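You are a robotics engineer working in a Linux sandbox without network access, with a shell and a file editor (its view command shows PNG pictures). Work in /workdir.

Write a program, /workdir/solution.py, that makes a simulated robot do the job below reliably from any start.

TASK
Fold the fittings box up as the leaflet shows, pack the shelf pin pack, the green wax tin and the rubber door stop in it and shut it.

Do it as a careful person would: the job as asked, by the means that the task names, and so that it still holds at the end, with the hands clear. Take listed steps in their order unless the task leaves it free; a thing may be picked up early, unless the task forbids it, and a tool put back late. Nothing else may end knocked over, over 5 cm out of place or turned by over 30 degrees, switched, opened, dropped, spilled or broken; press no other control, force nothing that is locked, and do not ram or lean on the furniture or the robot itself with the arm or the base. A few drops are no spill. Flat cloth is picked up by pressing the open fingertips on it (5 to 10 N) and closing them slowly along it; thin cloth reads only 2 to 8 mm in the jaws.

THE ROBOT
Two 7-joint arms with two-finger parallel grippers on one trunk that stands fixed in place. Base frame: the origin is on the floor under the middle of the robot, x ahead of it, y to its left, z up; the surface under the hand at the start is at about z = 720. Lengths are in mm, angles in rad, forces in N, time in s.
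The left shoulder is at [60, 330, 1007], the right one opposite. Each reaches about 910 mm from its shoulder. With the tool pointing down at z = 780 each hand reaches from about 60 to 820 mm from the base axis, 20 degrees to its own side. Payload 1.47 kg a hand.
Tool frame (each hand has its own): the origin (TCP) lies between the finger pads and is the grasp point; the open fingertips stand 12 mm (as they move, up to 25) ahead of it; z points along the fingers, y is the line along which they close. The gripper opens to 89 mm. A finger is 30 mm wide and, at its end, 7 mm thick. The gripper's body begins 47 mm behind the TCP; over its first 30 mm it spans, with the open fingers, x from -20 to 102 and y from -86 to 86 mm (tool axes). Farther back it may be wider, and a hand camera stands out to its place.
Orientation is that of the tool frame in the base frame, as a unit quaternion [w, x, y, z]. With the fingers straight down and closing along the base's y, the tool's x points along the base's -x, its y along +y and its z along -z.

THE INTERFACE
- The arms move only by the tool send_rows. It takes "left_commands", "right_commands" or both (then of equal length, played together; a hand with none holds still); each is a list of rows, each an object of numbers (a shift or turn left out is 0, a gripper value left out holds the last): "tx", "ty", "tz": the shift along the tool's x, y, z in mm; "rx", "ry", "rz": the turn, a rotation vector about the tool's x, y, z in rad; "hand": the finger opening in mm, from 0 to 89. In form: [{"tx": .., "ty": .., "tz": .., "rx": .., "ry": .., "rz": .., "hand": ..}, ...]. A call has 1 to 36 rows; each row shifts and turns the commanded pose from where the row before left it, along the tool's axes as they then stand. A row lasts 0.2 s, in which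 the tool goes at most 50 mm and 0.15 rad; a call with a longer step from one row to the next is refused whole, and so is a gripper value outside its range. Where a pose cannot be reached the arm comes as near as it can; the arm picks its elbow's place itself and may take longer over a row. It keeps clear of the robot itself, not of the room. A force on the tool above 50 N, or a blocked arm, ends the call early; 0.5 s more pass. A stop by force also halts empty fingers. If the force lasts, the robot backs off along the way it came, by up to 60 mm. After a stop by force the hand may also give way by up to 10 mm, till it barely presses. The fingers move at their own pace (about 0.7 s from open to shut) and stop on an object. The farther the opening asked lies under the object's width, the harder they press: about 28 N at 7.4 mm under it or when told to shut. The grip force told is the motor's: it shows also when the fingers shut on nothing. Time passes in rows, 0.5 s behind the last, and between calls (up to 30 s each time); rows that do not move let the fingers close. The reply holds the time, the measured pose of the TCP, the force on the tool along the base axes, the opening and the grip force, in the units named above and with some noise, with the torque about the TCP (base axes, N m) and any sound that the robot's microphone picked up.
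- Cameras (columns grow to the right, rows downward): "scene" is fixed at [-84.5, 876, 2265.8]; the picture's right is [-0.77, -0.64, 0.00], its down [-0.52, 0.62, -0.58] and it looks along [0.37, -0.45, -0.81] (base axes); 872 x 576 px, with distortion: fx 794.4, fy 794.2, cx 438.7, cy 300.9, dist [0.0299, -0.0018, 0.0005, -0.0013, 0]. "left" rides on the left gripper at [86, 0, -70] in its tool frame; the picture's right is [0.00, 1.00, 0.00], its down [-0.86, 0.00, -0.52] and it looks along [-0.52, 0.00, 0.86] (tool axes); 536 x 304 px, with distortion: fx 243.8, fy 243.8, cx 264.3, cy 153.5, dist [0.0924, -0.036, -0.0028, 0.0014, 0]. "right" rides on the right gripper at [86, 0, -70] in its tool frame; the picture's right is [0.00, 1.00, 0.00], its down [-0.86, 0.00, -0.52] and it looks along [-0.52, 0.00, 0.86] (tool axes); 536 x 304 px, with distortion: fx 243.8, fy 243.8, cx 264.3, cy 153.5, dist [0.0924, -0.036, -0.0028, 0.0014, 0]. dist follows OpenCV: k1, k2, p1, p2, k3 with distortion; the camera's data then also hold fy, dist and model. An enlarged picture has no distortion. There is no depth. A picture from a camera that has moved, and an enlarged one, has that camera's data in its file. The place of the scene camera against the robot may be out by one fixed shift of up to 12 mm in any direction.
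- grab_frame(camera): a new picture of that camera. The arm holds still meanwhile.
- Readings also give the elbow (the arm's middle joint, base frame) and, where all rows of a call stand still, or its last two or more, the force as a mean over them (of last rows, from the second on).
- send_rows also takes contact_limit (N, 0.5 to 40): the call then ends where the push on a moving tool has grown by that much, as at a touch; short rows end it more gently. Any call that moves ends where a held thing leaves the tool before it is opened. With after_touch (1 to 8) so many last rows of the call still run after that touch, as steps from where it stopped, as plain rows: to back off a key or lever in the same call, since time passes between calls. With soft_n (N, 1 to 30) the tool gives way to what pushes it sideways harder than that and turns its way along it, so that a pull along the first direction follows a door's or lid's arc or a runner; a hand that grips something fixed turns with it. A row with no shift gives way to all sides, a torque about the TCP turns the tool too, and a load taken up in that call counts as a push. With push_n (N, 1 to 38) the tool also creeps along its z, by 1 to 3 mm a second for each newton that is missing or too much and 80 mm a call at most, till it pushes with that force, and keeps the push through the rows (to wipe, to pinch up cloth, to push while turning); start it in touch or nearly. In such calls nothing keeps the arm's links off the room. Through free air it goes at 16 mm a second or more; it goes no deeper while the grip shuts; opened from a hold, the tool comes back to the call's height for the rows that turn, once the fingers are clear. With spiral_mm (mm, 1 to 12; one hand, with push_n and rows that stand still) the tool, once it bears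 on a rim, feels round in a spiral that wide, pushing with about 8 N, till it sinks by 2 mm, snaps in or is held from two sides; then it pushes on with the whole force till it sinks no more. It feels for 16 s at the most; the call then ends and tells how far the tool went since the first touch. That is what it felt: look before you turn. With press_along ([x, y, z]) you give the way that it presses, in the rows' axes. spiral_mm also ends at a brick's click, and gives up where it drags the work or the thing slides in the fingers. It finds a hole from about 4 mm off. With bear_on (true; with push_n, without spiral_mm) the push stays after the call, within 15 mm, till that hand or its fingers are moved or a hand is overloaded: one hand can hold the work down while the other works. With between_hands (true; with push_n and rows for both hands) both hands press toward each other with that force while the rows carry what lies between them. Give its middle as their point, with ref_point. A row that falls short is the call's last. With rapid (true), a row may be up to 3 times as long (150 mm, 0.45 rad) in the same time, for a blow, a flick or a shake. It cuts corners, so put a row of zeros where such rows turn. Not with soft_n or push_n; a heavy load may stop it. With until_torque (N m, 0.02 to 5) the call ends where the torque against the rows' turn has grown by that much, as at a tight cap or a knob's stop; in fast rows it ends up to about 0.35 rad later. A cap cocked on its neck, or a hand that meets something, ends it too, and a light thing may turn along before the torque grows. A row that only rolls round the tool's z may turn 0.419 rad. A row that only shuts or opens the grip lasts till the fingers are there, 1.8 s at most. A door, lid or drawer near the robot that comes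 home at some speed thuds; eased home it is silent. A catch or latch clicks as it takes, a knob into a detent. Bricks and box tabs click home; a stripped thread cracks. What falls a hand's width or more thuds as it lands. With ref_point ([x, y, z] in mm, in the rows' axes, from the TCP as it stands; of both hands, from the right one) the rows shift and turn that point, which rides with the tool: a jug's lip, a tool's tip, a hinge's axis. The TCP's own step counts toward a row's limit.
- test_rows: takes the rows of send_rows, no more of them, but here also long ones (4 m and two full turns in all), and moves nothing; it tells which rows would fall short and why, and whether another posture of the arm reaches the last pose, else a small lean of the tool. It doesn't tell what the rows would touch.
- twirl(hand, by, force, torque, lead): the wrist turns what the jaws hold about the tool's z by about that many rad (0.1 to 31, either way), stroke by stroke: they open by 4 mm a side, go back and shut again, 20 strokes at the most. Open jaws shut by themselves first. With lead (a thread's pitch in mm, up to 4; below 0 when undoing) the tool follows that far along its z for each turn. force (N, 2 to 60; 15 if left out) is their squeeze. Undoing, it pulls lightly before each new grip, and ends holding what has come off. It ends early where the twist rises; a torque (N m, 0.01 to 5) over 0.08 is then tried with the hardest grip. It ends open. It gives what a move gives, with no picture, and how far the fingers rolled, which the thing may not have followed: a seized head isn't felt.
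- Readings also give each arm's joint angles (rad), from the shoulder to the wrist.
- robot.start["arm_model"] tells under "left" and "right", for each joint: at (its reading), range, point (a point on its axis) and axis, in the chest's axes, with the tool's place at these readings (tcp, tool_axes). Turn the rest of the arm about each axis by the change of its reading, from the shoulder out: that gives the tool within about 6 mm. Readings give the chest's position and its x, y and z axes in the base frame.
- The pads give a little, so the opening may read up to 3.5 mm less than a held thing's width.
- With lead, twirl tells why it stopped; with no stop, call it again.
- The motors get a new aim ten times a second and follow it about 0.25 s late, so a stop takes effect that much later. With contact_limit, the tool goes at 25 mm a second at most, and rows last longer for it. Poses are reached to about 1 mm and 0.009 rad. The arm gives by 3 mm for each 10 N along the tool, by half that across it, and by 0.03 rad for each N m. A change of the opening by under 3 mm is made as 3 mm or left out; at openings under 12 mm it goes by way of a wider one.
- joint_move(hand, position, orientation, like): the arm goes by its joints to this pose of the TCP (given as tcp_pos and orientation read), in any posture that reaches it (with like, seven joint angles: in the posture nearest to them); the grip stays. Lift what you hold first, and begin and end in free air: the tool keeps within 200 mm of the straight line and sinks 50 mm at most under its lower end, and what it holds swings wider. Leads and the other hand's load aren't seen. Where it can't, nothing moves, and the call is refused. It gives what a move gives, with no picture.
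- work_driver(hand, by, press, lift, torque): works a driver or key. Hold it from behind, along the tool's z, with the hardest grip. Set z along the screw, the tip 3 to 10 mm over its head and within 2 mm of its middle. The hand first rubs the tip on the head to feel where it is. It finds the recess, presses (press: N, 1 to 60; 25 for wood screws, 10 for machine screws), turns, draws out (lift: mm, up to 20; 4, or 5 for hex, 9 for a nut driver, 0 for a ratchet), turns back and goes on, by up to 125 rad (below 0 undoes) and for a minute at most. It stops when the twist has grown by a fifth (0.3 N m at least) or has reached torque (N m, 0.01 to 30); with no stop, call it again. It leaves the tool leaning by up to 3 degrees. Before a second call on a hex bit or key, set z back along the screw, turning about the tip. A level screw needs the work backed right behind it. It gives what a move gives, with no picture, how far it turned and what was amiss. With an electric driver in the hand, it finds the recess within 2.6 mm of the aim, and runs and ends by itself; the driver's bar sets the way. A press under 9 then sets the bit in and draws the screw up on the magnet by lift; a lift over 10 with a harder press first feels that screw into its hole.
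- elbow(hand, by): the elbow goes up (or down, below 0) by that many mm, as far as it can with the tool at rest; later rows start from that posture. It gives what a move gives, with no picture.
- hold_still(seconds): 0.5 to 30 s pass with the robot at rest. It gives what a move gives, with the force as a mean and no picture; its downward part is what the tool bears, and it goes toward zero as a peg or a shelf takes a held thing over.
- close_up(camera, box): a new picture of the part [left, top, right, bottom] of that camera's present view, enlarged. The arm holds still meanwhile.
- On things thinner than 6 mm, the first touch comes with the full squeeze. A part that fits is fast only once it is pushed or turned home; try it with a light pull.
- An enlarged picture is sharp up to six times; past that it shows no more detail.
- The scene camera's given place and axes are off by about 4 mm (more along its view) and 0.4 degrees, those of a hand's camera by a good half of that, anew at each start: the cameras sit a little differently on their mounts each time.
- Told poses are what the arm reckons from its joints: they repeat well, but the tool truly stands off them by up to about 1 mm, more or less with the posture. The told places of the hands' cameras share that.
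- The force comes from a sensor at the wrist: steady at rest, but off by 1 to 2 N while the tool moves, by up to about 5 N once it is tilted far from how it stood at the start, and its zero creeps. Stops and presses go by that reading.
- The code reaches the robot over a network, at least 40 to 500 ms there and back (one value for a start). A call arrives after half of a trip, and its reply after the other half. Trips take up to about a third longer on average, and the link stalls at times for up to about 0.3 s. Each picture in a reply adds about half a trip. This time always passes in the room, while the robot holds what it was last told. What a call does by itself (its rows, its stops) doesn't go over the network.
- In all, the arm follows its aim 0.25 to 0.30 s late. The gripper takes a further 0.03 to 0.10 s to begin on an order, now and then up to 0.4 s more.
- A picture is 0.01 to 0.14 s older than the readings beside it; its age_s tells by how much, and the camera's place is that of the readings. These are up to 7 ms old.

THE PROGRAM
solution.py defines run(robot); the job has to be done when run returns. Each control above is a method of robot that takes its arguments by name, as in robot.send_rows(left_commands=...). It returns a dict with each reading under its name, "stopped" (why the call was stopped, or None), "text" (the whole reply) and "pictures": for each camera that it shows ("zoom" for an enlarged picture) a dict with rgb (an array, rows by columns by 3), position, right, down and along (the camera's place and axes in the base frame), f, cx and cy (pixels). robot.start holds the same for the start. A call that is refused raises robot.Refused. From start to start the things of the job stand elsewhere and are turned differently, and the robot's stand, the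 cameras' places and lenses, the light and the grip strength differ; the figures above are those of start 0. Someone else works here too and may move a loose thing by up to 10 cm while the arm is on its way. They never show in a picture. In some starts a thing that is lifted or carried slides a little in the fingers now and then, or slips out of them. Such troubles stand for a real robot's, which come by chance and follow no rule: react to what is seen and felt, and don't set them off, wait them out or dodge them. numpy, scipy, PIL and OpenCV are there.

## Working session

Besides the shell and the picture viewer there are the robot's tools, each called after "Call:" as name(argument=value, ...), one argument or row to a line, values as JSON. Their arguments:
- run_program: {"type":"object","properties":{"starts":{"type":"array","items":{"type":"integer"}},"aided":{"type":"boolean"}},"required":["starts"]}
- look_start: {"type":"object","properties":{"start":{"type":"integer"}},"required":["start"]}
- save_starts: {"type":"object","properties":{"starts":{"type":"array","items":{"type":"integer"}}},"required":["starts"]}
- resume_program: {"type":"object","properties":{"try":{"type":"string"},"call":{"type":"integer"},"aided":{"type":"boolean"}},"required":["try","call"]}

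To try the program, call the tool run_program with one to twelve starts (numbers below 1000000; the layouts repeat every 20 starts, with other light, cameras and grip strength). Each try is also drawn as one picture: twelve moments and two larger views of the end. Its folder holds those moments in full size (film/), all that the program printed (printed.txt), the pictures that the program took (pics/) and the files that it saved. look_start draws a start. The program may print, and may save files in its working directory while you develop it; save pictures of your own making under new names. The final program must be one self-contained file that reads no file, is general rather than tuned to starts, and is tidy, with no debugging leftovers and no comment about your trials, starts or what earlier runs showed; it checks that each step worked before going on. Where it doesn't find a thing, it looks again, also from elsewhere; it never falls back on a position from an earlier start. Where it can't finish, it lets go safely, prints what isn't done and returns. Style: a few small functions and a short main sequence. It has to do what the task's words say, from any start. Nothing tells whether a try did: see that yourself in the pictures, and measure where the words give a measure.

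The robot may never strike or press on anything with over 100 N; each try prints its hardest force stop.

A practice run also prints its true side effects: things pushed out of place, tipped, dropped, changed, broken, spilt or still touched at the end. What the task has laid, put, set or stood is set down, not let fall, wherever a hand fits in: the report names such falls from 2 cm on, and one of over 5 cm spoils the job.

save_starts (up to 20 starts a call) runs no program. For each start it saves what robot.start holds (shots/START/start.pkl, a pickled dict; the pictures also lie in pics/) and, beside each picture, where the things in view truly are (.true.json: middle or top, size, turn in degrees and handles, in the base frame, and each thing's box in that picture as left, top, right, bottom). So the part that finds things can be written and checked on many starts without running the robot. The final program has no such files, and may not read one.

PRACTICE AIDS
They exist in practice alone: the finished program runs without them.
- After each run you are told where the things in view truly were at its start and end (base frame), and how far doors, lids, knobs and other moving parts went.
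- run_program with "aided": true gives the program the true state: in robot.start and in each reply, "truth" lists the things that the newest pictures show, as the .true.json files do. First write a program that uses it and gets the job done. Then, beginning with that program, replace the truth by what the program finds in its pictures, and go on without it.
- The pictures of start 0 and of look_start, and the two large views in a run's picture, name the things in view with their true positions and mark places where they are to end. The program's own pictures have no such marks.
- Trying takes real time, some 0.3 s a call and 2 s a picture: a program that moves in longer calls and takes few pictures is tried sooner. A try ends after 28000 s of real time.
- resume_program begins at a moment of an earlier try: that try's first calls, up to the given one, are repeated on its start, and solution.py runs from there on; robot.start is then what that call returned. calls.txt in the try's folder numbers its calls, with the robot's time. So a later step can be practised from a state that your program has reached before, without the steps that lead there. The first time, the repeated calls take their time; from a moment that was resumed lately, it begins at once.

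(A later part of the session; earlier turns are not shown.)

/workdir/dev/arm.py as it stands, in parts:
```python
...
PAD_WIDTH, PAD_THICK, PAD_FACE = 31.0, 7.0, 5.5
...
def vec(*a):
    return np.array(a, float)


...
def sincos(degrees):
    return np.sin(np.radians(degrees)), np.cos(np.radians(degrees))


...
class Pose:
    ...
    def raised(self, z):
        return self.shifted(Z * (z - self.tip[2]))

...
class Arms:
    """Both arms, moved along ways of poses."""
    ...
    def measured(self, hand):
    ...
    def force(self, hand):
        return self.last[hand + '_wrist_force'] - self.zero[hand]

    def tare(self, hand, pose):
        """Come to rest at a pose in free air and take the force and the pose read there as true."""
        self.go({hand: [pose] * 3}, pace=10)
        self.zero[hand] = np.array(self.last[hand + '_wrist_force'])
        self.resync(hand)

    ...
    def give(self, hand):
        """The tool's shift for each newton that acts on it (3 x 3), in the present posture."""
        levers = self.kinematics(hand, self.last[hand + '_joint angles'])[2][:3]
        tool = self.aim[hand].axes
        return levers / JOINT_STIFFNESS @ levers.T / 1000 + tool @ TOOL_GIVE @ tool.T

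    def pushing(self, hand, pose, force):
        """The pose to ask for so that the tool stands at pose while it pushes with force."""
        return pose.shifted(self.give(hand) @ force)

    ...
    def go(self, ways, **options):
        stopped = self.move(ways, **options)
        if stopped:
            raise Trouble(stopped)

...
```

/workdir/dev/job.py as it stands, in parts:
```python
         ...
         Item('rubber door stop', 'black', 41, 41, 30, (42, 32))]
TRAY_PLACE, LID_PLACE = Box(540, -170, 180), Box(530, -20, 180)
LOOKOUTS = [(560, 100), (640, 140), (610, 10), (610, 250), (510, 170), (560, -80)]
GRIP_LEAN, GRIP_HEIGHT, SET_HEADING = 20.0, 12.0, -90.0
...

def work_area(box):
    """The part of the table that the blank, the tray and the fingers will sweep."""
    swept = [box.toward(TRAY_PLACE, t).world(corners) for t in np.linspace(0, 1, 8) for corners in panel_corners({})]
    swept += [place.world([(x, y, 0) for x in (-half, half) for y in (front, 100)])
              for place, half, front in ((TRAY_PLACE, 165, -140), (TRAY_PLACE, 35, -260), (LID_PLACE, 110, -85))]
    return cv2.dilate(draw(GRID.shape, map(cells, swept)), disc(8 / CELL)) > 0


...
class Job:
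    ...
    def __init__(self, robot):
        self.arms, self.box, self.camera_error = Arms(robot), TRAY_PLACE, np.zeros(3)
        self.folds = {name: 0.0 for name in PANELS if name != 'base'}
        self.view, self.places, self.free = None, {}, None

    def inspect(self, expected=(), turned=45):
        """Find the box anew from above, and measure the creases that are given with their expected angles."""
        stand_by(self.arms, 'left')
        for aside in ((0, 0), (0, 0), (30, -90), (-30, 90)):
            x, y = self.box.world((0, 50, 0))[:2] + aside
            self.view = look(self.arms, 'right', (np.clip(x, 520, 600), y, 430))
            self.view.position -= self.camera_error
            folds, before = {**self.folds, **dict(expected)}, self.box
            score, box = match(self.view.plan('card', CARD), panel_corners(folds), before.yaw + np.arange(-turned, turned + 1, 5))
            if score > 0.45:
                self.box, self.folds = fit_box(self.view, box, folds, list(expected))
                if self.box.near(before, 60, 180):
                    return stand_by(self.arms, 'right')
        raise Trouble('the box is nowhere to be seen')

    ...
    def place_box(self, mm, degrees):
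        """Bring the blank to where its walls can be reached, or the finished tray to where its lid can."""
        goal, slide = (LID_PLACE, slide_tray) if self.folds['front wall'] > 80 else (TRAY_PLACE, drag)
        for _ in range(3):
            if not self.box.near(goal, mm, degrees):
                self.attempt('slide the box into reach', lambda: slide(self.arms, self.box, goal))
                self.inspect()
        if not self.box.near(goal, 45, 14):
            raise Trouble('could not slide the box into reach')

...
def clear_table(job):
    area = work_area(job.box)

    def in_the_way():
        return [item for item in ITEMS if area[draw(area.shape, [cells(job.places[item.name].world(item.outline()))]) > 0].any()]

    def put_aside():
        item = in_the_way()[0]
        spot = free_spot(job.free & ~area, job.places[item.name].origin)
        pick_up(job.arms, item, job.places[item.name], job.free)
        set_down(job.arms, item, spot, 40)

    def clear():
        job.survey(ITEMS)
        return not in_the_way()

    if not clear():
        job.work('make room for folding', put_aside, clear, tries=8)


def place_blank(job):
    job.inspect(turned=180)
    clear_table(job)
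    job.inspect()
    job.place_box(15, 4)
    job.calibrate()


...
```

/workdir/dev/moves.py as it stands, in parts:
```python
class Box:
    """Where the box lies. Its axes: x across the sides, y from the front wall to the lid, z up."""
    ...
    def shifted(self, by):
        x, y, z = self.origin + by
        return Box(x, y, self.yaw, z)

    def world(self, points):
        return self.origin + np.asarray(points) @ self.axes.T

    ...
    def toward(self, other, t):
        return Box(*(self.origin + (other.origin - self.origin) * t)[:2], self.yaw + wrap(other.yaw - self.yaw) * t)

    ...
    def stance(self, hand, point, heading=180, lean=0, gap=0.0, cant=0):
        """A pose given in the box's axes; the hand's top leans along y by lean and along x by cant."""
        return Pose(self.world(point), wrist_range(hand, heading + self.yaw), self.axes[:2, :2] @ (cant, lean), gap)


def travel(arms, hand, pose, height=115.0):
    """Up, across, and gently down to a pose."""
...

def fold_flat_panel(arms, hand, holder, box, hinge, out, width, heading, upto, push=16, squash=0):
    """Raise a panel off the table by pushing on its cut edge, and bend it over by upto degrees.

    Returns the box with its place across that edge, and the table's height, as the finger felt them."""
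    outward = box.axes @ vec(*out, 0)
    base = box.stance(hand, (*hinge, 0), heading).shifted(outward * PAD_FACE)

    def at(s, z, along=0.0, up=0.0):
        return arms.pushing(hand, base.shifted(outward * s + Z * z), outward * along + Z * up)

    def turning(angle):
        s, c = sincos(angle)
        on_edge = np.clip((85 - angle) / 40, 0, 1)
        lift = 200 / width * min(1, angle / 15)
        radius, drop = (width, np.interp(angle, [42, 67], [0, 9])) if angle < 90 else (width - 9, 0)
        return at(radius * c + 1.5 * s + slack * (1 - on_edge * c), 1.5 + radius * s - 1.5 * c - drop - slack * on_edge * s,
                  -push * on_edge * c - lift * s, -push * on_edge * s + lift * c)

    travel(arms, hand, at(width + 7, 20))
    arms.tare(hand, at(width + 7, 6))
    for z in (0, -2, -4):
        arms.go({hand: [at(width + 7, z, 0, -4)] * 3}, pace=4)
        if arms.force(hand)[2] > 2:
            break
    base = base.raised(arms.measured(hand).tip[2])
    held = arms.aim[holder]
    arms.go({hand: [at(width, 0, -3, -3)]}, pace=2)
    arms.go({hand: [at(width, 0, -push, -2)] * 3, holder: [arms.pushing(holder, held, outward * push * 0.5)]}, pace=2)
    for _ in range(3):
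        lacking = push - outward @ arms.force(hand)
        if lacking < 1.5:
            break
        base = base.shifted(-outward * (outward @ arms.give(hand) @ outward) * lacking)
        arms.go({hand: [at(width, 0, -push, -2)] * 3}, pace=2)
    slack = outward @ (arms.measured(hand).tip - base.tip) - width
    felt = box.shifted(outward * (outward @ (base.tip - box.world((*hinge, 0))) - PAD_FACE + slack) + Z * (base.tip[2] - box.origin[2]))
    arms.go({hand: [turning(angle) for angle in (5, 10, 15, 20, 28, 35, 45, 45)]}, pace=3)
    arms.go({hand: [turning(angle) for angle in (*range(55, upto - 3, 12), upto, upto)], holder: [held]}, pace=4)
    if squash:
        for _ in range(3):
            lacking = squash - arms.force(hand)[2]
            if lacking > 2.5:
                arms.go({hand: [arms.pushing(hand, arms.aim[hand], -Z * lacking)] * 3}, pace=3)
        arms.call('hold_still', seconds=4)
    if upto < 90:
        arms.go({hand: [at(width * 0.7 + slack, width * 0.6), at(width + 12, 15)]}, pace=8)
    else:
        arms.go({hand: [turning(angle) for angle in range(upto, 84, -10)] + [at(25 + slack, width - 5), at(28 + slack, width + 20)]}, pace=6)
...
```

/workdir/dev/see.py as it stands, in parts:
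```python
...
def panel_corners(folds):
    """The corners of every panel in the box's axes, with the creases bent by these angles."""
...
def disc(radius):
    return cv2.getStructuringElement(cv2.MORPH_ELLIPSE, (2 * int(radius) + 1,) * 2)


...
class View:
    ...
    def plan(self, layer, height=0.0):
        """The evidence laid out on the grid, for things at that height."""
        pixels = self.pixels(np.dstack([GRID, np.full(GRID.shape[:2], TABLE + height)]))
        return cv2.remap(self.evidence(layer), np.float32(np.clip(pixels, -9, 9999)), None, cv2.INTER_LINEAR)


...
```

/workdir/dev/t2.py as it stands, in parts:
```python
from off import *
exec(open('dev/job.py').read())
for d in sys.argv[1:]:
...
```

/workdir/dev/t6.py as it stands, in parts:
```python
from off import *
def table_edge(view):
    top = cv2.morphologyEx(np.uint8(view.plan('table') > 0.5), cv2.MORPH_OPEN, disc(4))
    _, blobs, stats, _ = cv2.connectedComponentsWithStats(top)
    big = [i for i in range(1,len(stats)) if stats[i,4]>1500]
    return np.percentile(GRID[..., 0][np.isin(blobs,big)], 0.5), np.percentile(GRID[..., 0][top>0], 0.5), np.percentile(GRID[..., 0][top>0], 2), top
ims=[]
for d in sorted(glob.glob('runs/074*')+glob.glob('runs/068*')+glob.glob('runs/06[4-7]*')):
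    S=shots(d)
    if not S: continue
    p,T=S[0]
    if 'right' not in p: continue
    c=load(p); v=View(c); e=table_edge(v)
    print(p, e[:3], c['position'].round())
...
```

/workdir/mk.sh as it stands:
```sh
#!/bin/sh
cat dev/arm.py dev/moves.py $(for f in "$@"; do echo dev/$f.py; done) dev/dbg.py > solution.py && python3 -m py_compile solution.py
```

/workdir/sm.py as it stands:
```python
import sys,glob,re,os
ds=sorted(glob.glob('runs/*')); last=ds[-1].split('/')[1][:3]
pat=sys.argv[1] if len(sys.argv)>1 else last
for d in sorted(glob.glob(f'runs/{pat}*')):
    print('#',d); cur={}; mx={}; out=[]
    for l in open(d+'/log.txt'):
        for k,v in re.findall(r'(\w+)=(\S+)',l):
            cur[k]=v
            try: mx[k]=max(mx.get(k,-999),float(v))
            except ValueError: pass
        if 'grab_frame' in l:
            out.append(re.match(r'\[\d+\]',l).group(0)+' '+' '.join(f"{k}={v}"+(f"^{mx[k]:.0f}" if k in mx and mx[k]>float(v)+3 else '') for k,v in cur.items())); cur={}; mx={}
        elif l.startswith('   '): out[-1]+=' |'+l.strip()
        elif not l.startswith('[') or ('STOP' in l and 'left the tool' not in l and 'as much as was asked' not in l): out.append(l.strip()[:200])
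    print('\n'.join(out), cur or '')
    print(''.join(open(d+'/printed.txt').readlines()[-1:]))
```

View /workdir/view/s.png

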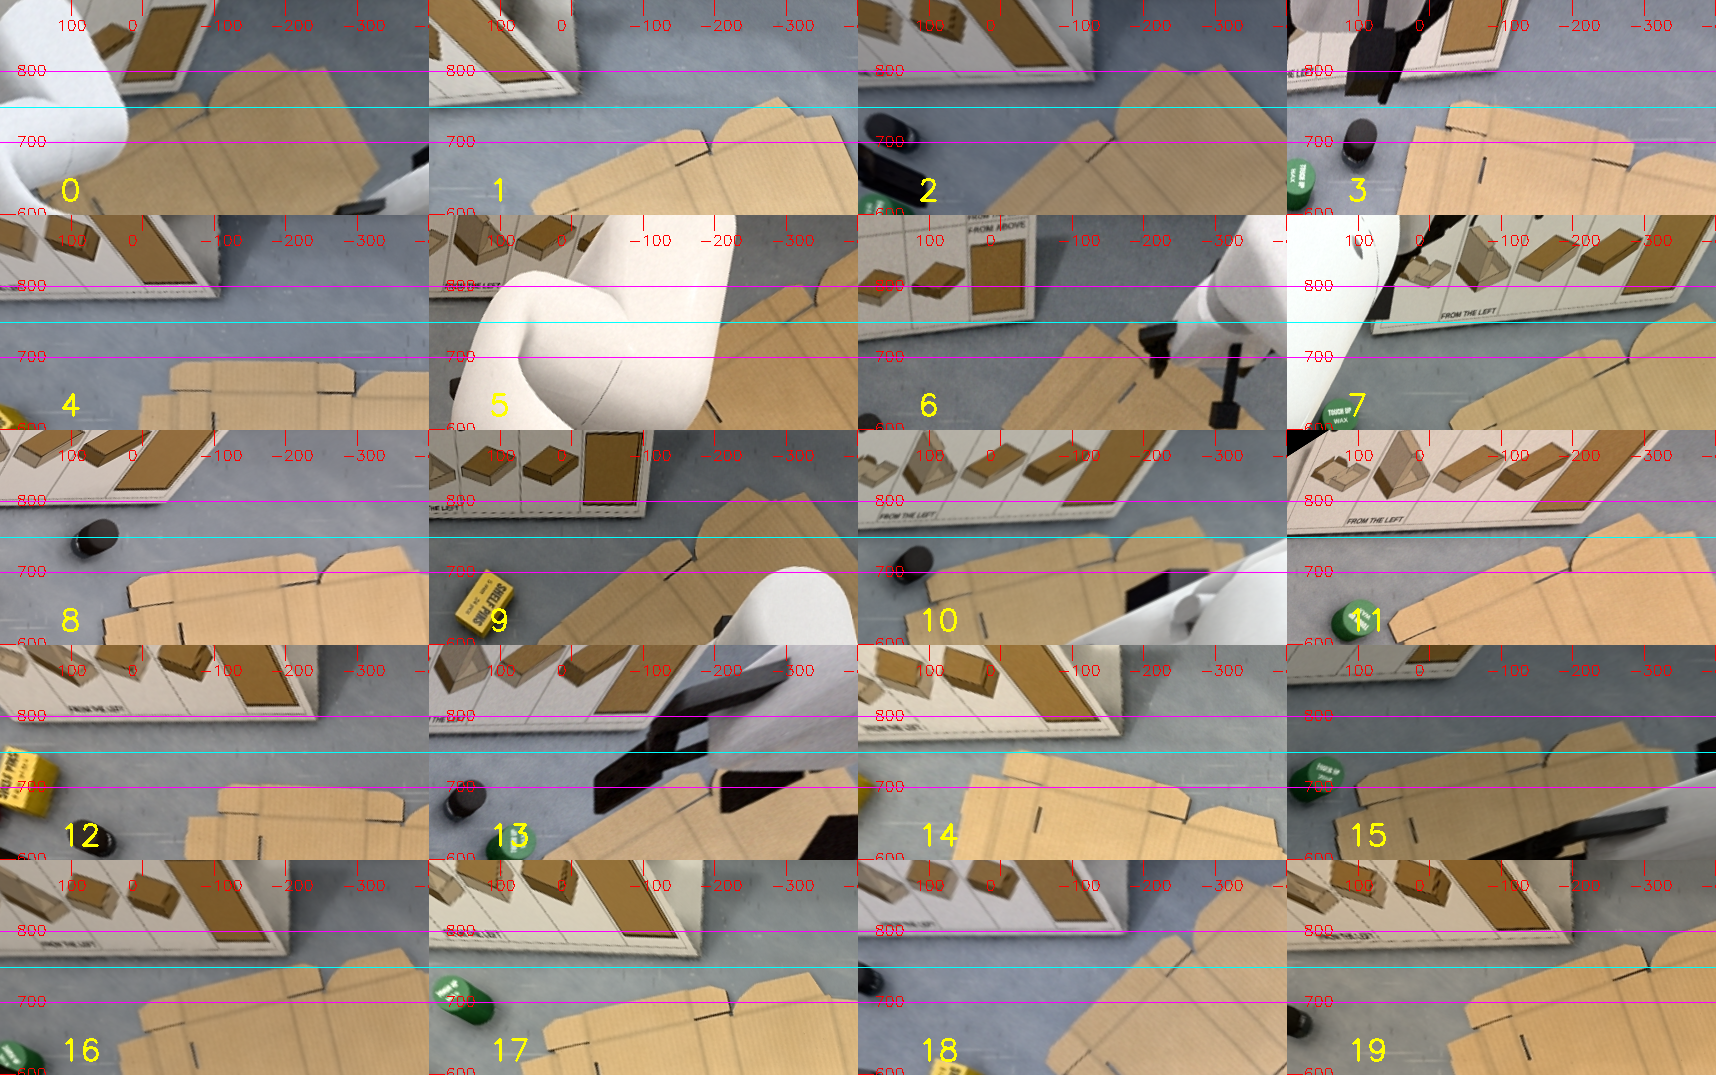

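```bash
cd /workdir && cp dev/moves.py dev/moves_074.py && cp dev/job.py dev/job_074.py && python3 - <<'E'
import re
p='dev/moves.py'; s=open(p).read()
old=s[s.index('def fold_flat_panel'):s.index("    if squash:\n")]
new='''def fold_flat_panel(arms, hand, holder, box, hinge, out, width, heading, upto, push=16, squash=0):
    """Raise a panel off the table by pushing on its cut edge, take a deeper hold, and bend it over by upto degrees.

    Returns the box with its place across that edge, and the table's height, as the finger felt them."""
    outward = box.axes @ vec(*out, 0)
    base = box.stance(hand, (*hinge, 0), heading).shifted(outward * PAD_FACE)

    def at(s, z, along=0.0, up=0.0):
        return arms.pushing(hand, base.shifted(outward * s + Z * z), outward * along + Z * up)

    def turning(angle, hold=0):
        s, c = sincos(angle)
        on_edge = np.clip((85 - angle) / 40, 0, 1)
        lift = 200 / width * min(1, angle / 15)
        radius, drop = (width, np.interp(angle, [42, 67], [hold, 9])) if angle < 90 else (width - 9, 0)
        return at(radius * c + 1.5 * s + slack * (1 - on_edge * c), 1.5 + radius * s - 1.5 * c - drop - slack * on_edge * s,
                  -push * on_edge * c - lift * s, -push * on_edge * s + lift * c)

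    travel(arms, hand, at(width + 7, 20))
    arms.tare(hand, at(width + 7, 4))
    arms.go({hand: [at(width + 7, -1)] * 2}, pace=0.7)
    base = base.raised(arms.measured(hand).tip[2] + 0.3)
    held = arms.aim[holder]
    arms.go({hand: [at(width + 7, 0), at(width - 2, 0)]}, pace=1.5)
    arms.go({hand: [at(width, 0, -push, -1.5)] * 3, holder: [arms.pushing(holder, held, outward * push * 0.5)]}, pace=2)
    for _ in range(3):
        lacking = push - outward @ arms.force(hand)
        if lacking < 1.5:
            break
        base = base.shifted(-outward * (outward @ arms.give(hand) @ outward) * lacking)
        arms.go({hand: [at(width, 0, -push, -1.5)] * 3}, pace=2)
    slack = outward @ (arms.measured(hand).tip - base.tip) - width
    felt = box.shifted(outward * (outward @ (base.tip - box.world((*hinge, 0))) - PAD_FACE + slack) + Z * (base.tip[2] - 0.3 - box.origin[2]))
    arms.go({hand: [turning(angle) for angle in (5, 10, 15, 20, 28, 35, 42, 42)]}, pace=3)
    arms.go({hand: [at(width + slack + 4, width / 2), at(width + slack + 4, 2), at(width + slack - 4, 2)], holder: [held]}, pace=4)
    arms.go({hand: [turning(angle, 6) for angle in (16, 20, 28, 35, 45, 45)], holder: [arms.pushing(holder, held, outward * push * 0.5)]}, pace=3)
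    arms.go({hand: [turning(angle, 6) for angle in (*range(55, upto - 3, 12), upto, upto)], holder: [held]}, pace=4)
'''
s=s.replace(old,new); open(p,'w').write(s)

p='dev/job.py'; s=open(p).read()
s=s.replace("TRAY_PLACE, LID_PLACE = Box(540, -170, 180), Box(530, -20, 180)\n","")
s=s.replace('''def work_area(box):
    """The part of the table that the blank, the tray and the fingers will sweep."""
    swept = [box.toward(TRAY_PLACE, t).world(corners) for t in np.linspace(0, 1, 8) for corners in panel_corners({})]
    swept += [place.world([(x, y, 0) for x in (-half, half) for y in (front, 100)])
              for place, half, front in ((TRAY_PLACE, 165, -140), (TRAY_PLACE, 35, -260), (LID_PLACE, 110, -85))]
''','''def table_edge(view):
    """How far ahead of the robot the table begins."""
    _, patches, stats, _ = cv2.connectedComponentsWithStats(cv2.morphologyEx(np.uint8(view.plan('table') > 0.5), cv2.MORPH_OPEN, disc(4)))
    return np.percentile(GRID[patches == 1 + np.argmax(stats[1:, cv2.CC_STAT_AREA]), 0], 0.5)


def work_area(box, tray_place, lid_place):
    """The part of the table that the blank, the tray and the fingers will sweep."""
    swept = [box.toward(tray_place, t).world(corners) for t in np.linspace(0, 1, 8) for corners in panel_corners({})]
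    swept += [place.world([(x, y, 0) for x in (-half, half) for y in (front, 100)])
              for place, half, front in ((tray_place, 165, -140), (tray_place, 35, -260), (lid_place, 110, -85))]
''')
s=s.replace("self.arms, self.box, self.camera_error = Arms(robot), TRAY_PLACE, np.zeros(3)","self.arms, self.box, self.camera_error = Arms(robot), Box(550, -170, 180), np.zeros(3)")
s=s.replace("self.view, self.places, self.free = None, {}, None","self.view, self.places, self.free, self.tray_place, self.lid_place = None, {}, None, None, None")
s=s.replace("(LID_PLACE, slide_tray) if self.folds['front wall'] > 80 else (TRAY_PLACE, drag)","(self.lid_place, slide_tray) if self.folds['front wall'] > 80 else (self.tray_place, drag)")
s=s.replace("area = work_area(job.box)","area = work_area(job.box, job.tray_place, job.lid_place)")
s=s.replace('''    job.inspect(turned=180)
''','''    job.inspect(turned=180)
    x = np.clip(table_edge(job.view) + 180, 540, 610)
    job.tray_place, job.lid_place = Box(x, -170, 180), Box(x - 5, -20, 180)
''')
s=s.replace("np.clip(x, 520, 600)","np.clip(x, 520, 620)")
open(p,'w').write(s)
E
grep -n "TRAY_PLACE\|LID_PLACE" dev/job.py dev/moves.py; ./mk.sh see job; python3 sm.py 074_start6 | cut -c1-200 | head -12;  python3 sm.py 074_start18 | cut -c1-200 | grep -n "Trying\|box=" | head -12; python3 sm.py 074_start12 | cut -c1-200 | head -22; grep -c Trying runs/074*/log.txt
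```

```text
# runs/074_start6
[5] box=(570,-200,722,138,0) pack=(466,224,733,266,0) tin=(495,107,732,203,0) stop=(605,175,735,129,0) |fit 0.71 err [-0.6  0. ] 0.2
[10]  |spot pack 0.89 err [2. 2.] 1 |spot tin 0.78 err [1. 1.] |spot stop 0.85 err [ 1. -1.]
[13]  |spot pack 0.83 err [4. 2.] -2 |spot tin 0.81 err [1. 1.] |spot stop 0.84 err [1. 1.]
[16]  |spot tin 0.77 err [3. 1.]
[26] tin=(683,130,732,201,0) |spot pack 0.89 err [2. 2.] 1 |spot tin 0.67 err [0. 2.] |spot stop 0.86 err [-1. -1.]
[29]  |spot pack 0.83 err [2. 2.] -2 |spot tin 0.74 err [2. 2.] |spot stop 0.84 err [1. 1.]
[34]  |fit 0.72 err [-1.   0.4] 0.2
[57] box=(545,-164,722,173,0) |fit 0.84 err [0. 0.] -0.1
[80] box=(543,-172,722,179,0) |fit 0.84 err [-0.4  0.4] 0.4
[85]  |fit 0.84 err [-2.4 -0.6] 0.4
[119] Rside=83^161 box=(546,-171,722,180,0) Rback_ear=-45 Rfront_ear=-45 |fit 0.82 err [-3.  0.] 0.2 near_side:83/83 near_front_ear:-43/-44 near_back_ear:-44/-45
2:[5] box=(608,-254,722,224,0) pack=(568,54,733,164,0) tin=(425,180,732,332,0) stop=(728,185,735,208,0) |fit 0.58 err [0.  3.6] 0.5
10:[59] box=(549,-202,722,192,0) |fit 0.90 err [-1.   2.6] -0.1
12:[84] box=(544,-186,722,183,0) |fit 0.93 err [-1.   2.6] 0.1
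14:[121] Rside=83^161 Rback_ear=-44 Rfront_ear=-42 box=(547,-184,722,183,0) |fit 0.82 err [-3.   1.6] 0.7 near_side:83/83 near_front_ear:-41/-42 near_back_ear:-44/-44
15:[154] Lside=85^161 box=(545,-185,721,183,0) Lback_ear=-44^-28 Lfront_ear=-44^-28 |fit 0.83 err [-2.4  2. ] -0.2 far_side:85/84 far_front_ear:-45/-44 far_back_ear:-44/-44
19:[284] inner_wall=86^108 wall_top=93^98 front_wall=90 Rfront_ear=90 box=(547,-187,721,182,0) |fit 0.76 err [-1.6  1.6] 0.1 front_wall:89/89
21:[295] inner_wall=87 wall_top=92 box=(532,-21,722,180,0) |fit 0.70 err [-3.2  2. ] 0.5
37:Trying to pack the rubber door stop: the fingers missed the rubber door stop
43:[527] Rlid_wing=90 box=(535,-13,721,180,0) pack=(574,-9,736,90,0) stop=(491,-43,738,168,0) back_wall=87^91 lid=94 Lback_ear=89 tin=(491,17,735,296,0) lid_flap=86^100 |fit 0.59 err [-2.4  3.4] 0.7 back
# runs/074_start12
[5] box=(550,-233,721,177,0) pack=(697,147,733,344,0) tin=(442,46,732,243,0) stop=(620,56,735,173,0) |fit 0.84 err [1. 7.] -0.1
[10]  |spot tin 0.84 err [4. 2.] |spot stop 0.86 err [4. 0.]
[13]  |spot pack 0.41 err [3. 1.] -2 |spot tin 0.84 err [6. 2.] |spot stop 0.85 err [4. 2.]
[16]  |spot tin 0.86 err [4. 2.] |spot stop 0.85 err [4. 0.]
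[19]  |spot pack 0.87 err [7. 1.] 1 |spot tin 0.60 err [10.  6.] |spot stop 0.88 err [4. 4.]
[22]  |spot tin 0.78 err [ 0. -4.]
[32] tin=(449,140,732,250,0) |spot tin 0.85 err [5. 2.] |spot stop 0.85 err [2. 0.]
[35]  |spot pack 0.43 err [3. 1.] -2 |spot tin 0.85 err [5. 2.] |spot stop 0.85 err [4. 2.]
[38]  |spot tin 0.85 err [5. 2.] |spot stop 0.85 err [4. 0.]
[41]  |spot pack 0.87 err [7. 1.] 1 |spot tin 0.86 err [5. 2.] |spot stop 0.88 err [4. 4.]
[44]  |spot stop 0.88 err [-2. -6.]
[54] stop=(708,62,735,169,0) |spot tin 0.82 err [5. 2.] |spot stop 0.56 err [-354.   66.]
[57]  |spot pack 0.42 err [3. 1.] -2 |spot tin 0.84 err [5. 2.] |spot stop 0.87 err [2. 2.]
[60]  |spot tin 0.85 err [5. 2.] |spot stop 0.87 err [2. 0.]
[63]  |spot pack 0.87 err [7. 1.] 1 |spot tin 0.86 err [5. 2.] |spot stop 0.80 err [2. 4.]
[68]  |fit 0.87 err [0.6 6.6] -0.1
[90] box=(545,-189,722,180,0) |fit 0.87 err [0.4 7. ] 0.0
[95]  |fit 0.87 err [-2. -4.] 0.2
[127] Rside=84^161 Rback_ear=-45 Rfront_ear=-45 |fit 0.86 err [-2.  2.] 0.6 near_side:83/84 near_front_ear:-44/-44 near_back_ear:-43/-45
[160] Lside=84^161 Lback_ear=-44^-27 Lfront_ear=-44^-27 |fit 0.84 err [-0.8  2.4] -0.2 far_side:84/84 far_front_ear:-45/-43 far_back_ear:-41/-44
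[195] Rfront_ear=90^170 Rside=91 Rback_ear=90^171 front_wall=-1 inner_wall=1 box=(543,-190,722,179,0) |fit 0.85 err [0. 2.] 0.5 near_side:90/90 near_front_ear:88/90 near_back_ear:90/90
runs/074_start12/log.txt:0
runs/074_start15/log.txt:0
runs/074_start18/log.txt:1
runs/074_start2/log.txt:1
runs/074_start6/log.txt:0
runs/074_start9/log.txt:3
```

Call:
run_program(
  starts=[15,9,7,5],
  aided=true,
)

```text
start 15: the program ran to its end; ended at 98 s after 52 calls; force stops 0; side effects: none; picture: runs/077_start15/film.png
truly, at the start (base frame, mm): fittings box middle [592.0, -46.0, 722.0], turned -167.0 degrees; shelf pin pack middle [488.0, 175.0, 733.0], turned 3.0 degrees; fittings box inside top [593.0, -48.0, 723.0], turned -167.0 degrees; green wax tin middle [695.0, 179.0, 732.0], turned -108.0 degrees; rubber door stop middle [739.0, 300.0, 735.0], turned 87.0 degrees; fittings box back wall middle [615.0, -143.0, 722.0], turned to -0.1 degrees (shut 90.0, open 0.0); fittings box lid middle [637.0, -234.0, 721.0], turned to 0.1 degrees (shut 90.0, open 0.0); fittings box right back ear middle [494.0, -171.0, 722.0], turned to 0.0 degrees (shut 90.0, open 0.0); fittings box right lid wing middle [526.0, -263.0, 721.0], turned to 0.0 degrees (shut 90.0, open 0.0); fittings box right side middle [471.0, -75.0, 722.0], turned to -0.0 degrees (shut 90.0, open 0.0); fittings box left back ear middle [736.0, -114.0, 722.0], turned to 0.0 degrees (shut 90.0, open 0.0); fittings box lid flap middle [657.0, -321.0, 721.0], turned to -0.0 degrees (shut 90.0, open 0.0); fittings box left lid wing middle [748.0, -211.0, 721.0], turned to 0.0 degrees (shut 90.0, open 0.0); watch cushion middle [483.0, 420.0, 737.0], turned -90.0 degrees; fittings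 box left side middle [713.0, -18.0, 722.0], turned to -0.0 degrees (shut 90.0, open 0.0); watch cushion middle [563.0, 420.0, 737.0], turned -90.0 degrees
truly, at the end (base frame, mm): fittings box middle [604.0, -163.0, 722.0], turned -176.0 degrees; shelf pin pack middle [488.0, 175.0, 733.0], turned 3.0 degrees; fittings box inside top [604.0, -165.0, 723.0], turned -176.0 degrees; green wax tin middle [695.0, 179.0, 732.0], turned -108.0 degrees; rubber door stop middle [739.0, 300.0, 735.0], turned 87.0 degrees; fittings box back wall middle [610.0, -262.0, 721.0], turned to 0.0 degrees (shut 90.0, open 0.0); fittings box left back ear middle [734.0, -254.0, 722.0], turned to 0.0 degrees (shut 90.0, open 0.0); watch cushion middle [483.0, 420.0, 737.0], turned -90.0 degrees; fittings box left side middle [728.0, -156.0, 722.0], turned to 0.0 degrees (shut 90.0, open 0.0); fittings box lid middle [616.0, -356.0, 721.0], turned to 0.0 degrees (shut 90.0, open 0.0); fittings box left lid wing middle [730.0, -352.0, 722.0], turned to 0.0 degrees (shut 90.0, open 0.0); watch cushion middle [563.0, 420.0, 737.0], turned -90.0 degrees; fittings box right back ear middle [487.0, -269.0, 722.0], turned to 0.0 degrees (shut 90.0, open 0.0); fittings box right side middle [480.0, -171.0, 722.0], turned to 0.0 degrees (shut 90.0, open 0.0); fittings box front wall middle [598.0, -64.0, 722.0], turned to -0.0 degrees (shut 90.0, open 0.0); fittings box inner wall middle [595.0, -13.0, 722.0], turned to 0.1 degrees (shut 90.0, open 0.0)
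truly, parts that move: fittings box back wall turns from 90 (shut) to 0 (open) degrees: -0.1 at the start, -0.1 to -0 on the way, 0 at the end; fittings box lid turns from 90 (shut) to 0 (open) degrees: 0.1 at the start, 0 to 0.1 on the way, 0 at the end; fittings box right back ear turns from 90 (shut) to 0 (open) degrees: 0 at the start, 0 to 0 on the way, 0 at the end; fittings box right lid wing turns from 90 (shut) to 0 (open) degrees: 0 at the start, 0 to 0.1 on the way, 0.1 at the end; fittings box right side turns from 90 (shut) to 0 (open) degrees: -0 at the start, -0 to -0 on the way, 0 at the end; fittings box left back ear turns from 90 (shut) to 0 (open) degrees: 0 at the start, 0 to 0 on the way, 0 at the end; fittings box lid flap turns from 90 (shut) to 0 (open) degrees: -0 at the start, -0 to -0 on the way, 0 at the end; fittings box left lid wing turns from 90 (shut) to 0 (open) degrees: 0 at the start, 0 to 0 on the way, 0 at the end

start 9: the program ran to its end; ended at 1442 s after 620 calls; force stops 0; side effects: none; picture: runs/077_start9/film.png
truly, at the start (base frame, mm): fittings box middle [549.0, -128.0, 722.0], turned -142.0 degrees; shelf pin pack middle [640.0, 123.0, 733.0], turned 145.0 degrees; fittings box inside top [550.0, -130.0, 723.0], turned -142.0 degrees; green wax tin middle [544.0, 151.0, 732.0], turned -22.0 degrees; rubber door stop middle [432.0, 158.0, 735.0], turned -147.0 degrees; fittings box right front ear middle [388.0, -124.0, 722.0], turned to -0.0 degrees (shut 90.0, open 0.0); fittings box right side middle [450.0, -204.0, 722.0], turned to -0.0 degrees (shut 90.0, open 0.0); fittings box front wall middle [488.0, -50.0, 722.0], turned to -0.0 degrees (shut 90.0, open 0.0); fittings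 box wall top middle [472.0, -29.0, 722.0], turned to 0.0 degrees (shut 90.0, open 0.0); fittings box inner wall middle [456.0, -9.0, 722.0], turned to 0.0 degrees (shut 90.0, open 0.0); fittings box right back ear middle [511.0, -282.0, 722.0], turned to 0.0 degrees (shut 90.0, open 0.0); watch cushion middle [433.0, 370.0, 737.0], turned -90.0 degrees; watch cushion middle [513.0, 370.0, 737.0], turned -90.0 degrees; fittings box back wall middle [609.0, -207.0, 722.0], turned to -0.1 degrees (shut 90.0, open 0.0); watch cushion middle [593.0, 370.0, 737.0], turned -90.0 degrees; fittings box left front ear middle [584.0, 28.0, 722.0], turned to -0.0 degrees (shut 90.0, open 0.0)
truly, at the end (base frame, mm): fittings box middle [548.0, -16.0, 721.0], turned -179.0 degrees; fittings box inside top [548.0, -17.0, 723.0], turned -179.0 degrees; green wax tin middle [505.0, 14.0, 735.0], turned -23.0 degrees; rubber door stop middle [507.0, -44.0, 738.0], turned -151.0 degrees; fittings box wall top middle [547.0, 58.0, 766.0], turned to 92.0 degrees (shut 90.0, open 0.0); fittings box front wall middle [547.0, 61.0, 744.0], turned to 89.4 degrees (shut 90.0, open 0.0); fittings box inner wall middle [547.0, 54.0, 744.0], turned to 87.1 degrees (shut 90.0, open 0.0); fittings box lid flap middle [547.0, 49.0, 745.0], turned to 85.7 degrees (shut 90.0, open 0.0); fittings box right side middle [447.0, -17.0, 744.0], turned to 91.0 degrees (shut 90.0, open 0.0); fittings box right lid wing middle [451.0, -21.0, 748.0], turned to 89.7 degrees (shut 90.0, open 0.0); fittings box lid middle [548.0, -23.0, 765.0], turned to 93.9 degrees (shut 90.0, open 0.0); short divider middle [565.0, 440.0, 753.0], turned 0.0 degrees; ring pad middle [673.0, 370.0, 735.0], turned -90.0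 degrees; short divider middle [565.0, 470.0, 753.0], turned 0.0 degrees; fittings box left side middle [649.0, -15.0, 744.0], turned to 91.1 degrees (shut 90.0, open 0.0); fittings box back wall middle [549.0, -93.0, 744.0], turned to 87.3 degrees (shut 90.0, open 0.0)
truly, parts that move: fittings box right front ear turns from 90 (shut) to 0 (open) degrees: -0 at the start, -78.9 to 170.4 on the way, 89.6 at the end; fittings box right side turns from 90 (shut) to 0 (open) degrees: -0 at the start, -0 to 161.1 on the way, 91 at the end; fittings box front wall turns from 90 (shut) to 0 (open) degrees: -0 at the start, -1 to 90.6 on the way, 89.4 at the end; fittings box wall top turns from 90 (shut) to 0 (open) degrees: 0 at the start, -0.2 to 93.6 on the way, 92 at the end; fittings box inner wall turns from 90 (shut) to 0 (open) degrees: 0 at the start, 0 to 108.6 on the way, 87.1 at the end; fittings box right back ear turns from 90 (shut) to 0 (open) degrees: 0 at the start, -78.9 to 169.1 on the way, 89.4 at the end; fittings box back wall turns from 90 (shut) to 0 (open) degrees: -0.1 at the start, -0.5 to 90.6 on the way, 87.3 at the end; fittings box left front ear turns from 90 (shut) to 0 (open) degrees: -0 at the start, -78.9 to 168.3 on the way, 89.6 at the end

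start 7: the program ran to its end; ended at 1536 s after 639 calls; force stops 0; side effects: none; picture: runs/077_start7/film.png
truly, at the start (base frame, mm): fittings box middle [529.0, -193.0, 721.0], turned -154.0 degrees; shelf pin pack middle [536.0, 47.0, 733.0], turned -108.0 degrees; fittings box inside top [530.0, -195.0, 723.0], turned -154.0 degrees; green wax tin middle [590.0, 141.0, 732.0], turned -83.0 degrees; rubber door stop middle [423.0, -34.0, 735.0], turned 11.0 degrees; watch cushion middle [593.0, 220.0, 737.0], turned -90.0 degrees; ring pad middle [673.0, 220.0, 735.0], turned -90.0 degrees; short divider middle [565.0, 290.0, 753.0], turned 0.0 degrees; short divider middle [565.0, 320.0, 753.0], turned 0.0 degrees; watch cushion middle [513.0, 220.0, 737.0], turned -90.0 degrees; short divider middle [565.0, 350.0, 753.0], turned 0.0 degrees; fittings box right back ear middle [461.0, -336.0, 721.0], turned to 0.0 degrees (shut 90.0, open 0.0); fittings box right side middle [418.0, -248.0, 721.0], turned to 0.0 degrees (shut 90.0, open 0.0); long divider middle [565.0, 380.0, 753.0], turned 0.0 degrees; fittings box right lid wing middle [513.0, -420.0, 721.0], turned to 0.0 degrees (shut 90.0, open 0.0); fittings box back wall middle [573.0, -283.0, 721.0], turned to -0.0 degrees (shut 90.0, open 0.0)
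truly, at the end (base frame, mm): fittings box middle [547.0, -18.0, 721.0], turned -179.0 degrees; green wax tin middle [505.0, 6.0, 735.0], turned -78.0 degrees; rubber door stop middle [507.0, -49.0, 738.0], turned -9.0 degrees; watch cushion middle [433.0, 220.0, 737.0], turned -90.0 degrees; watch cushion middle [513.0, 220.0, 737.0], turned -90.0 degrees; short divider middle [565.0, 290.0, 753.0], turned 0.0 degrees; fittings box wall top middle [546.0, 56.0, 767.0], turned to 89.9 degrees (shut 90.0, open 0.0); watch cushion middle [593.0, 220.0, 737.0], turned -90.0 degrees; short divider middle [565.0, 320.0, 753.0], turned 0.0 degrees; fittings box front wall middle [546.0, 59.0, 744.0], turned to 89.3 degrees (shut 90.0, open 0.0); fittings box lid flap middle [546.0, 48.0, 745.0], turned to 85.4 degrees (shut 90.0, open 0.0); short divider middle [565.0, 350.0, 753.0], turned 0.0 degrees; fittings box right side middle [446.0, -19.0, 744.0], turned to 90.8 degrees (shut 90.0, open 0.0); fittings box right lid wing middle [450.0, -24.0, 747.0], turned to 89.8 degrees (shut 90.0, open 0.0); fittings box lid middle [547.0, -25.0, 765.0], turned to 94.1 degrees (shut 90.0, open 0.0); ring pad middle [673.0, 220.0, 735.0], turned -90.0 degrees
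truly, parts that move: fittings box right back ear turns from 90 (shut) to 0 (open) degrees: 0 at the start, -78.9 to 169.2 on the way, 89.4 at the end; fittings box right side turns from 90 (shut) to 0 (open) degrees: 0 at the start, 0 to 161.2 on the way, 90.8 at the end; fittings box right lid wing turns from 90 (shut) to 0 (open) degrees: 0 at the start, 0 to 172 on the way, 89.8 at the end; fittings box back wall turns from 90 (shut) to 0 (open) degrees: -0 at the start, -0.3 to 90.6 on the way, 87.3 at the end; fittings box inner wall turns from 90 (shut) to 0 (open) degrees: 0 at the start, -0.4 to 109.6 on the way, 89.2 at the end; fittings box lid turns from 90 (shut) to 0 (open) degrees: -0 at the start, -1 to 94.1 on the way, 94.1 at the end; fittings box lid flap turns from 90 (shut) to 0 (open) degrees: 0 at the start, 0 to 106 on the way, 85.4 at the end; fittings box right front ear turns from 90 (shut) to 0 (open) degrees: 0 at the start, -78.9 to 168.1 on the way, 89.6 at the end

start 5: the program ran to its end; ended at 1630 s after 751 calls; force stops 0; side effects: none; picture: runs/077_start5/film.png
truly, at the start (base frame, mm): fittings box middle [606.0, -271.0, 722.0], turned -147.0 degrees; shelf pin pack middle [453.0, 151.0, 733.0], turned -44.0 degrees; fittings box inside top [607.0, -273.0, 723.0], turned -147.0 degrees; green wax tin middle [508.0, -48.0, 732.0], turned 109.0 degrees; rubber door stop middle [540.0, 103.0, 735.0], turned -31.0 degrees; watch cushion middle [513.0, 270.0, 737.0], turned -90.0 degrees; watch cushion middle [433.0, 270.0, 737.0], turned -90.0 degrees; watch cushion middle [593.0, 270.0, 737.0], turned -90.0 degrees; fittings box right side middle [503.0, -339.0, 722.0], turned to -0.0 degrees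 (shut 90.0, open 0.0); fittings box right front ear middle [447.0, -254.0, 722.0], turned to -0.0 degrees (shut 90.0, open 0.0); short divider middle [565.0, 340.0, 753.0], turned 0.0 degrees; fittings box front wall middle [552.0, -188.0, 722.0], turned to -0.0 degrees (shut 90.0, open 0.0); fittings box wall top middle [537.0, -167.0, 722.0], turned to 0.0 degrees (shut 90.0, open 0.0); fittings box right back ear middle [557.0, -422.0, 722.0], turned to 0.0 degrees (shut 90.0, open 0.0); fittings box back wall middle [661.0, -354.0, 722.0], turned to -0.1 degrees (shut 90.0, open 0.0); fittings box inner wall middle [523.0, -145.0, 722.0], turned to 0.0 degrees (shut 90.0, open 0.0)
truly, at the end (base frame, mm): fittings box middle [548.0, -16.0, 721.0], turned -180.0 degrees; green wax tin middle [507.0, 4.0, 735.0], turned 110.0 degrees; rubber door stop middle [508.0, -50.0, 738.0], turned -34.0 degrees; watch cushion middle [433.0, 270.0, 737.0], turned -90.0 degrees; watch cushion middle [513.0, 270.0, 737.0], turned -90.0 degrees; fittings box wall top middle [547.0, 57.0, 766.0], turned to 93.9 degrees (shut 90.0, open 0.0); watch cushion middle [593.0, 270.0, 737.0], turned -90.0 degrees; fittings box front wall middle [547.0, 61.0, 744.0], turned to 89.4 degrees (shut 90.0, open 0.0); short divider middle [565.0, 340.0, 753.0], turned 0.0 degrees; fittings box inner wall middle [548.0, 54.0, 744.0], turned to 85.1 degrees (shut 90.0, open 0.0); short divider middle [565.0, 370.0, 753.0], turned 0.0 degrees; fittings box right side middle [447.0, -17.0, 744.0], turned to 91.1 degrees (shut 90.0, open 0.0); fittings box right lid wing middle [451.0, -21.0, 748.0], turned to 90.2 degrees (shut 90.0, open 0.0); fittings box left front ear middle [620.0, 58.0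, 744.0], turned to 89.6 degrees (shut 90.0, open 0.0); short divider middle [565.0, 400.0, 753.0], turned 0.0 degrees; fittings box lid middle [548.0, -23.0, 765.0], turned to 93.8 degrees (shut 90.0, open 0.0)
truly, parts that move: fittings box right side turns from 90 (shut) to 0 (open) degrees: -0 at the start, -0 to 161.1 on the way, 91.1 at the end; fittings box right front ear turns from 90 (shut) to 0 (open) degrees: -0 at the start, -78.9 to 168.9 on the way, 89.6 at the end; fittings box front wall turns from 90 (shut) to 0 (open) degrees: -0 at the start, -0.6 to 90.5 on the way, 89.4 at the end; fittings box wall top turns from 90 (shut) to 0 (open) degrees: 0 at the start, -0.2 to 97.7 on the way, 93.9 at the end; fittings box right back ear turns from 90 (shut) to 0 (open) degrees: 0 at the start, -78.9 to 168.6 on the way, 89.4 at the end; fittings box back wall turns from 90 (shut) to 0 (open) degrees: -0.1 at the start, -0.3 to 90.6 on the way, 87.2 at the end; fittings box inner wall turns from 90 (shut) to 0 (open) degrees: 0 at the start, 0 to 110.4 on the way, 85.1 at the end; fittings box right lid wing turns from 90 (shut) to 0 (open) degrees: 0 at the start, 0 to 172 on the way, 90.2 at the end
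```

```bash
cd /workdir; python3 sm.py 077_start15 | cut -c1-220; tail -8 runs/077_start15/log.txt | cut -c1-200; python3 sm.py 077_start5 | cut -c1-220; grep -h "Trying" runs/077_start[79]/log.txt
```

```text
# runs/077_start15
[5] box=(592,-46,722,193,0) pack=(488,175,733,3,0) tin=(695,179,732,252,0) stop=(739,300,735,87,0) |fit 0.65 err [ 5.4 -2. ] 0.3
[8]  |fit 0.82 err [ 5.6 -1.6] 0.3
[13]  |spot pack 0.88 err [4. 5.] 0 |spot tin 0.66 err [1. 5.]
[16]  |spot pack 0.85 err [4. 5.] 0 |spot tin 0.81 err [3. 5.] |spot stop 0.73 err [-3. -4.]
[21]  |fit 0.82 err [ 5.6 -1.6] 0.4
[43] box=(605,-164,722,184,0) |fit 0.83 err [ 5. -1.] -0.4
[46]  |fit 0.87 err [ 5.4 -1.6] -0.4 |>> right hand out of reach, approached as far as the arm can: row 24 (row 24: the arm is stretched; short by 11.0 mm and 0.105 rad)
The job is not finished: the right hand cannot reach [ 665. -215. 1004.]. 

   fit 0.87 err [ 5.4 -1.6] -0.4 
[47] travel:262<stand_by:743 R(172,246,199.6) F(-1,-0,-0) w88.8   
[48] travel:263<stand_by:743 R(172,246,199.7) F(-0,-0,-0) w88.8   
[49] travel:263<look:736 R(-33,78,275.0) F(-0,-0,-0) w88.8   
   >> right hand out of reach, approached as far as the arm can: row 24 (row 24: the arm is stretched; short by 11.0 mm and 0.105 rad)
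[50] release:289<let_go:752 L(129,-373,208.1) F(1,0,-1)   
[51] release:289<let_go:752 R(-30,79,282.2) F(-0,0,-0) w88.8   
The job is not finished: the right hand cannot reach [ 665. -215. 1004.].
# runs/077_start5
[5] box=(606,-271,722,213,0) pack=(453,151,733,316,0) tin=(508,-48,732,109,0) stop=(540,103,735,329,0) |fit 0.63 err [-0.4 -0.6] 0.5
[8]  |fit 0.80 err [-1. -1.] 0.5
[13]  |spot pack 0.86 err [-5.  3.] 2 |spot tin 0.82 err [-2.  2.] |spot stop 0.83 err [-4.  3.]
[16]  |spot pack 0.86 err [-3.  3.] 5 |spot tin 0.80 err [-2.  2.] |spot stop 0.84 err [-2.  3.]
[19]  |spot tin 0.76 err [2. 4.]
[29] tin=(601,162,732,103,0) |spot pack 0.85 err [-3.  3.] 2 |spot tin 0.82 err [-3.  4.] |spot stop 0.83 err [-4.  3.]
[32]  |spot pack 0.86 err [-3.  3.] 5 |spot tin 0.80 err [-3.  2.] |spot stop 0.84 err [-2.  3.]
[35]  |spot stop 0.88 err [0. 1.]
[45] stop=(690,140,735,324,1) |spot pack 0.86 err [-3.  3.] 2 |spot tin 0.83 err [-3.  4.] |spot stop 0.75 err [-9.  2.]
[48]  |spot pack 0.86 err [-3.  3.] 5 |spot tin 0.78 err [-3.  2.] |spot stop 0.86 err [-5.  2.]
[53]  |fit 0.80 err [-0.4 -1.4] 0.6
[75] box=(562,-195,722,188,0) |fit 0.91 err [ 0. -2.] 0.1
[78]  |fit 0.88 err [-0.6 -1.4] 0.3
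[101] box=(557,-179,722,182,0) |fit 0.93 err [-1.  -1.4] 0.1
[106]  |fit 0.93 err [ 1.6 -3.4] 0.1
[139] Rside=83^161 box=(561,-178,721,183,0) Rback_ear=-44 Rfront_ear=-44 |fit 0.85 err [ 0.4 -2. ] 0.0 near_side:81/83 near_front_ear:-41/-43 near_back_ear:-43/-44
[175]  |fit 0.74 err [ 0.4 -2. ] 0.0 far_side:-2/0 far_front_ear:-0/0 far_back_ear:1/0
[211] Lside=-0 |fit 0.74 err [ 1. -2.] 0.0 far_side:-2/0 far_front_ear:0/1 far_back_ear:0/1
[246] box=(559,-178,721,182,0) Lside=84^161 Lback_ear=-44^-28 Lfront_ear=-42^-28 |fit 0.85 err [ 0.6 -2.6] 0.1 far_side:83/83 far_front_ear:-42/-42 far_back_ear:-43/-44
[281] Rfront_ear=89^169 Rside=91 Rback_ear=88^169 |fit 0.85 err [ 1.  -2.4] 0.2 near_side:90/91 near_front_ear:89/89 near_back_ear:90/88
[316] Lfront_ear=89^168 Lside=91 Lback_ear=88^169 |fit 0.87 err [ 0.8 -2.4] 0.2 far_side:92/91 far_front_ear:91/89 far_back_ear:90/88
felt [-0.  -0.7 -0.1]
[392] inner_wall=51^87 wall_top=56^98 box=(568,-192,722,184,0) front_wall=52^90 Lfront_ear=89 Rfront_ear=89 |fit 0.66 err [ 1.  -1.8] 0.3 front_wall:54/52 |>> heard: click, click
[433] front_wall=90 Lfront_ear=89 Rfront_ear=89 inner_wall=87^110 wall_top=92 box=(571,-195,722,184,0) |fit 0.79 err [ 1.4 -2.4] 0.2 front_wall:88/89
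clicks 2
[444] inner_wall=88 wall_top=91 box=(547,-20,722,180,0) |fit 0.71 err [ 0.6 -2.2] -0.1
[447]  |fit 0.81 err [ 1.  -1.6] 0.1
[482] Rlid_wing=94^172 |fit 0.82 err [ 0.6 -2. ] 0.4 near_wing:94/94
[517] Llid_wing=94^172 |fit 0.81 err [ 1.4 -1.4] 0.0 far_wing:95/94
[548]  |fit 0.69 err [ 1.4 -1. ] 0.0 flap:6/0
[579]  |fit 0.70 err [ 1.4 -1.4] 0.1 flap:6/0
[608] lid_flap=53^105 |fit 0.69 err [ 1.  -1.2] 0.1 flap:49/53
[613]  |spot pack 0.87 err [-3.  3.] 2
[616]  |spot pack 0.86 err [-3.  3.] 2
[619]  |spot pack 0.79 err [-3.  5.] 2
[631] pack=(590,-29,736,270,0) |fit 0.70 err [ 1.4 -1.6] 0.0 |spot pack 0.56 err [ 4. -1.] -6
[636]  |spot tin 0.82 err [-1.  4.]
[639]  |spot tin 0.82 err [-3.  2.]
[642]  |spot tin 0.78 err [1. 4.]
Trying to pack the green wax tin: stopped in row 11 (left hand): the force on the tool changed by as much as was asked; the commanded pose now lies on the row's line, as far along as the tool got
[651] tin=(549,139,732,104,0) |fit 0.69 err [ 1.4 -1.4] 0.0 |spot tin 0.82 err [ 3. -4.]
[656]  |spot tin 0.83 err [-3.  4.]
[659]  |spot tin 0.81 err [-3.  2.]
[662]  |spot tin 0.78 err [3. 4.]
[674] tin=(507,0,735,110,0) |fit 0.68 err [ 1.6 -1.6] 0.0 |spot tin 0.75 err [ 1. -2.]
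[679]  |spot stop 0.75 err [-7.  2.]
[682]  |spot stop 0.86 err [-5.  2.]
[685]  |spot stop 0.88 err [-1.  0.]
[697] stop=(507,-54,738,326,0) |fit 0.67 err [ 0.6 -2. ] 0.0 |spot stop 0.73 err [ 3. -2.]
[744] inner_wall=85 wall_top=94 Rlid_wing=90 Lfront_ear=90 lid=94 Rback_ear=89 Rfront_ear=90 back_wall=87^91 Lback_ear=89 pack=(591,-24,736,270,0) stop=(508,-50,738,326,0) box=(548,-16,721,180,0) tin=(507,4,735,110,0) li
[749]  |fit 0.62 err [3.  1.8] 0.2 back_wall:86/87 lid:91/94
The box is folded, packed and shut. 

Trying to make room for folding: stopped in row 9 (left hand): the force on the tool changed by as much as was asked; the commanded pose now lies on the row's line, as far along as the tool got
Trying to pack the green wax tin: the fingers missed the green wax tin
```

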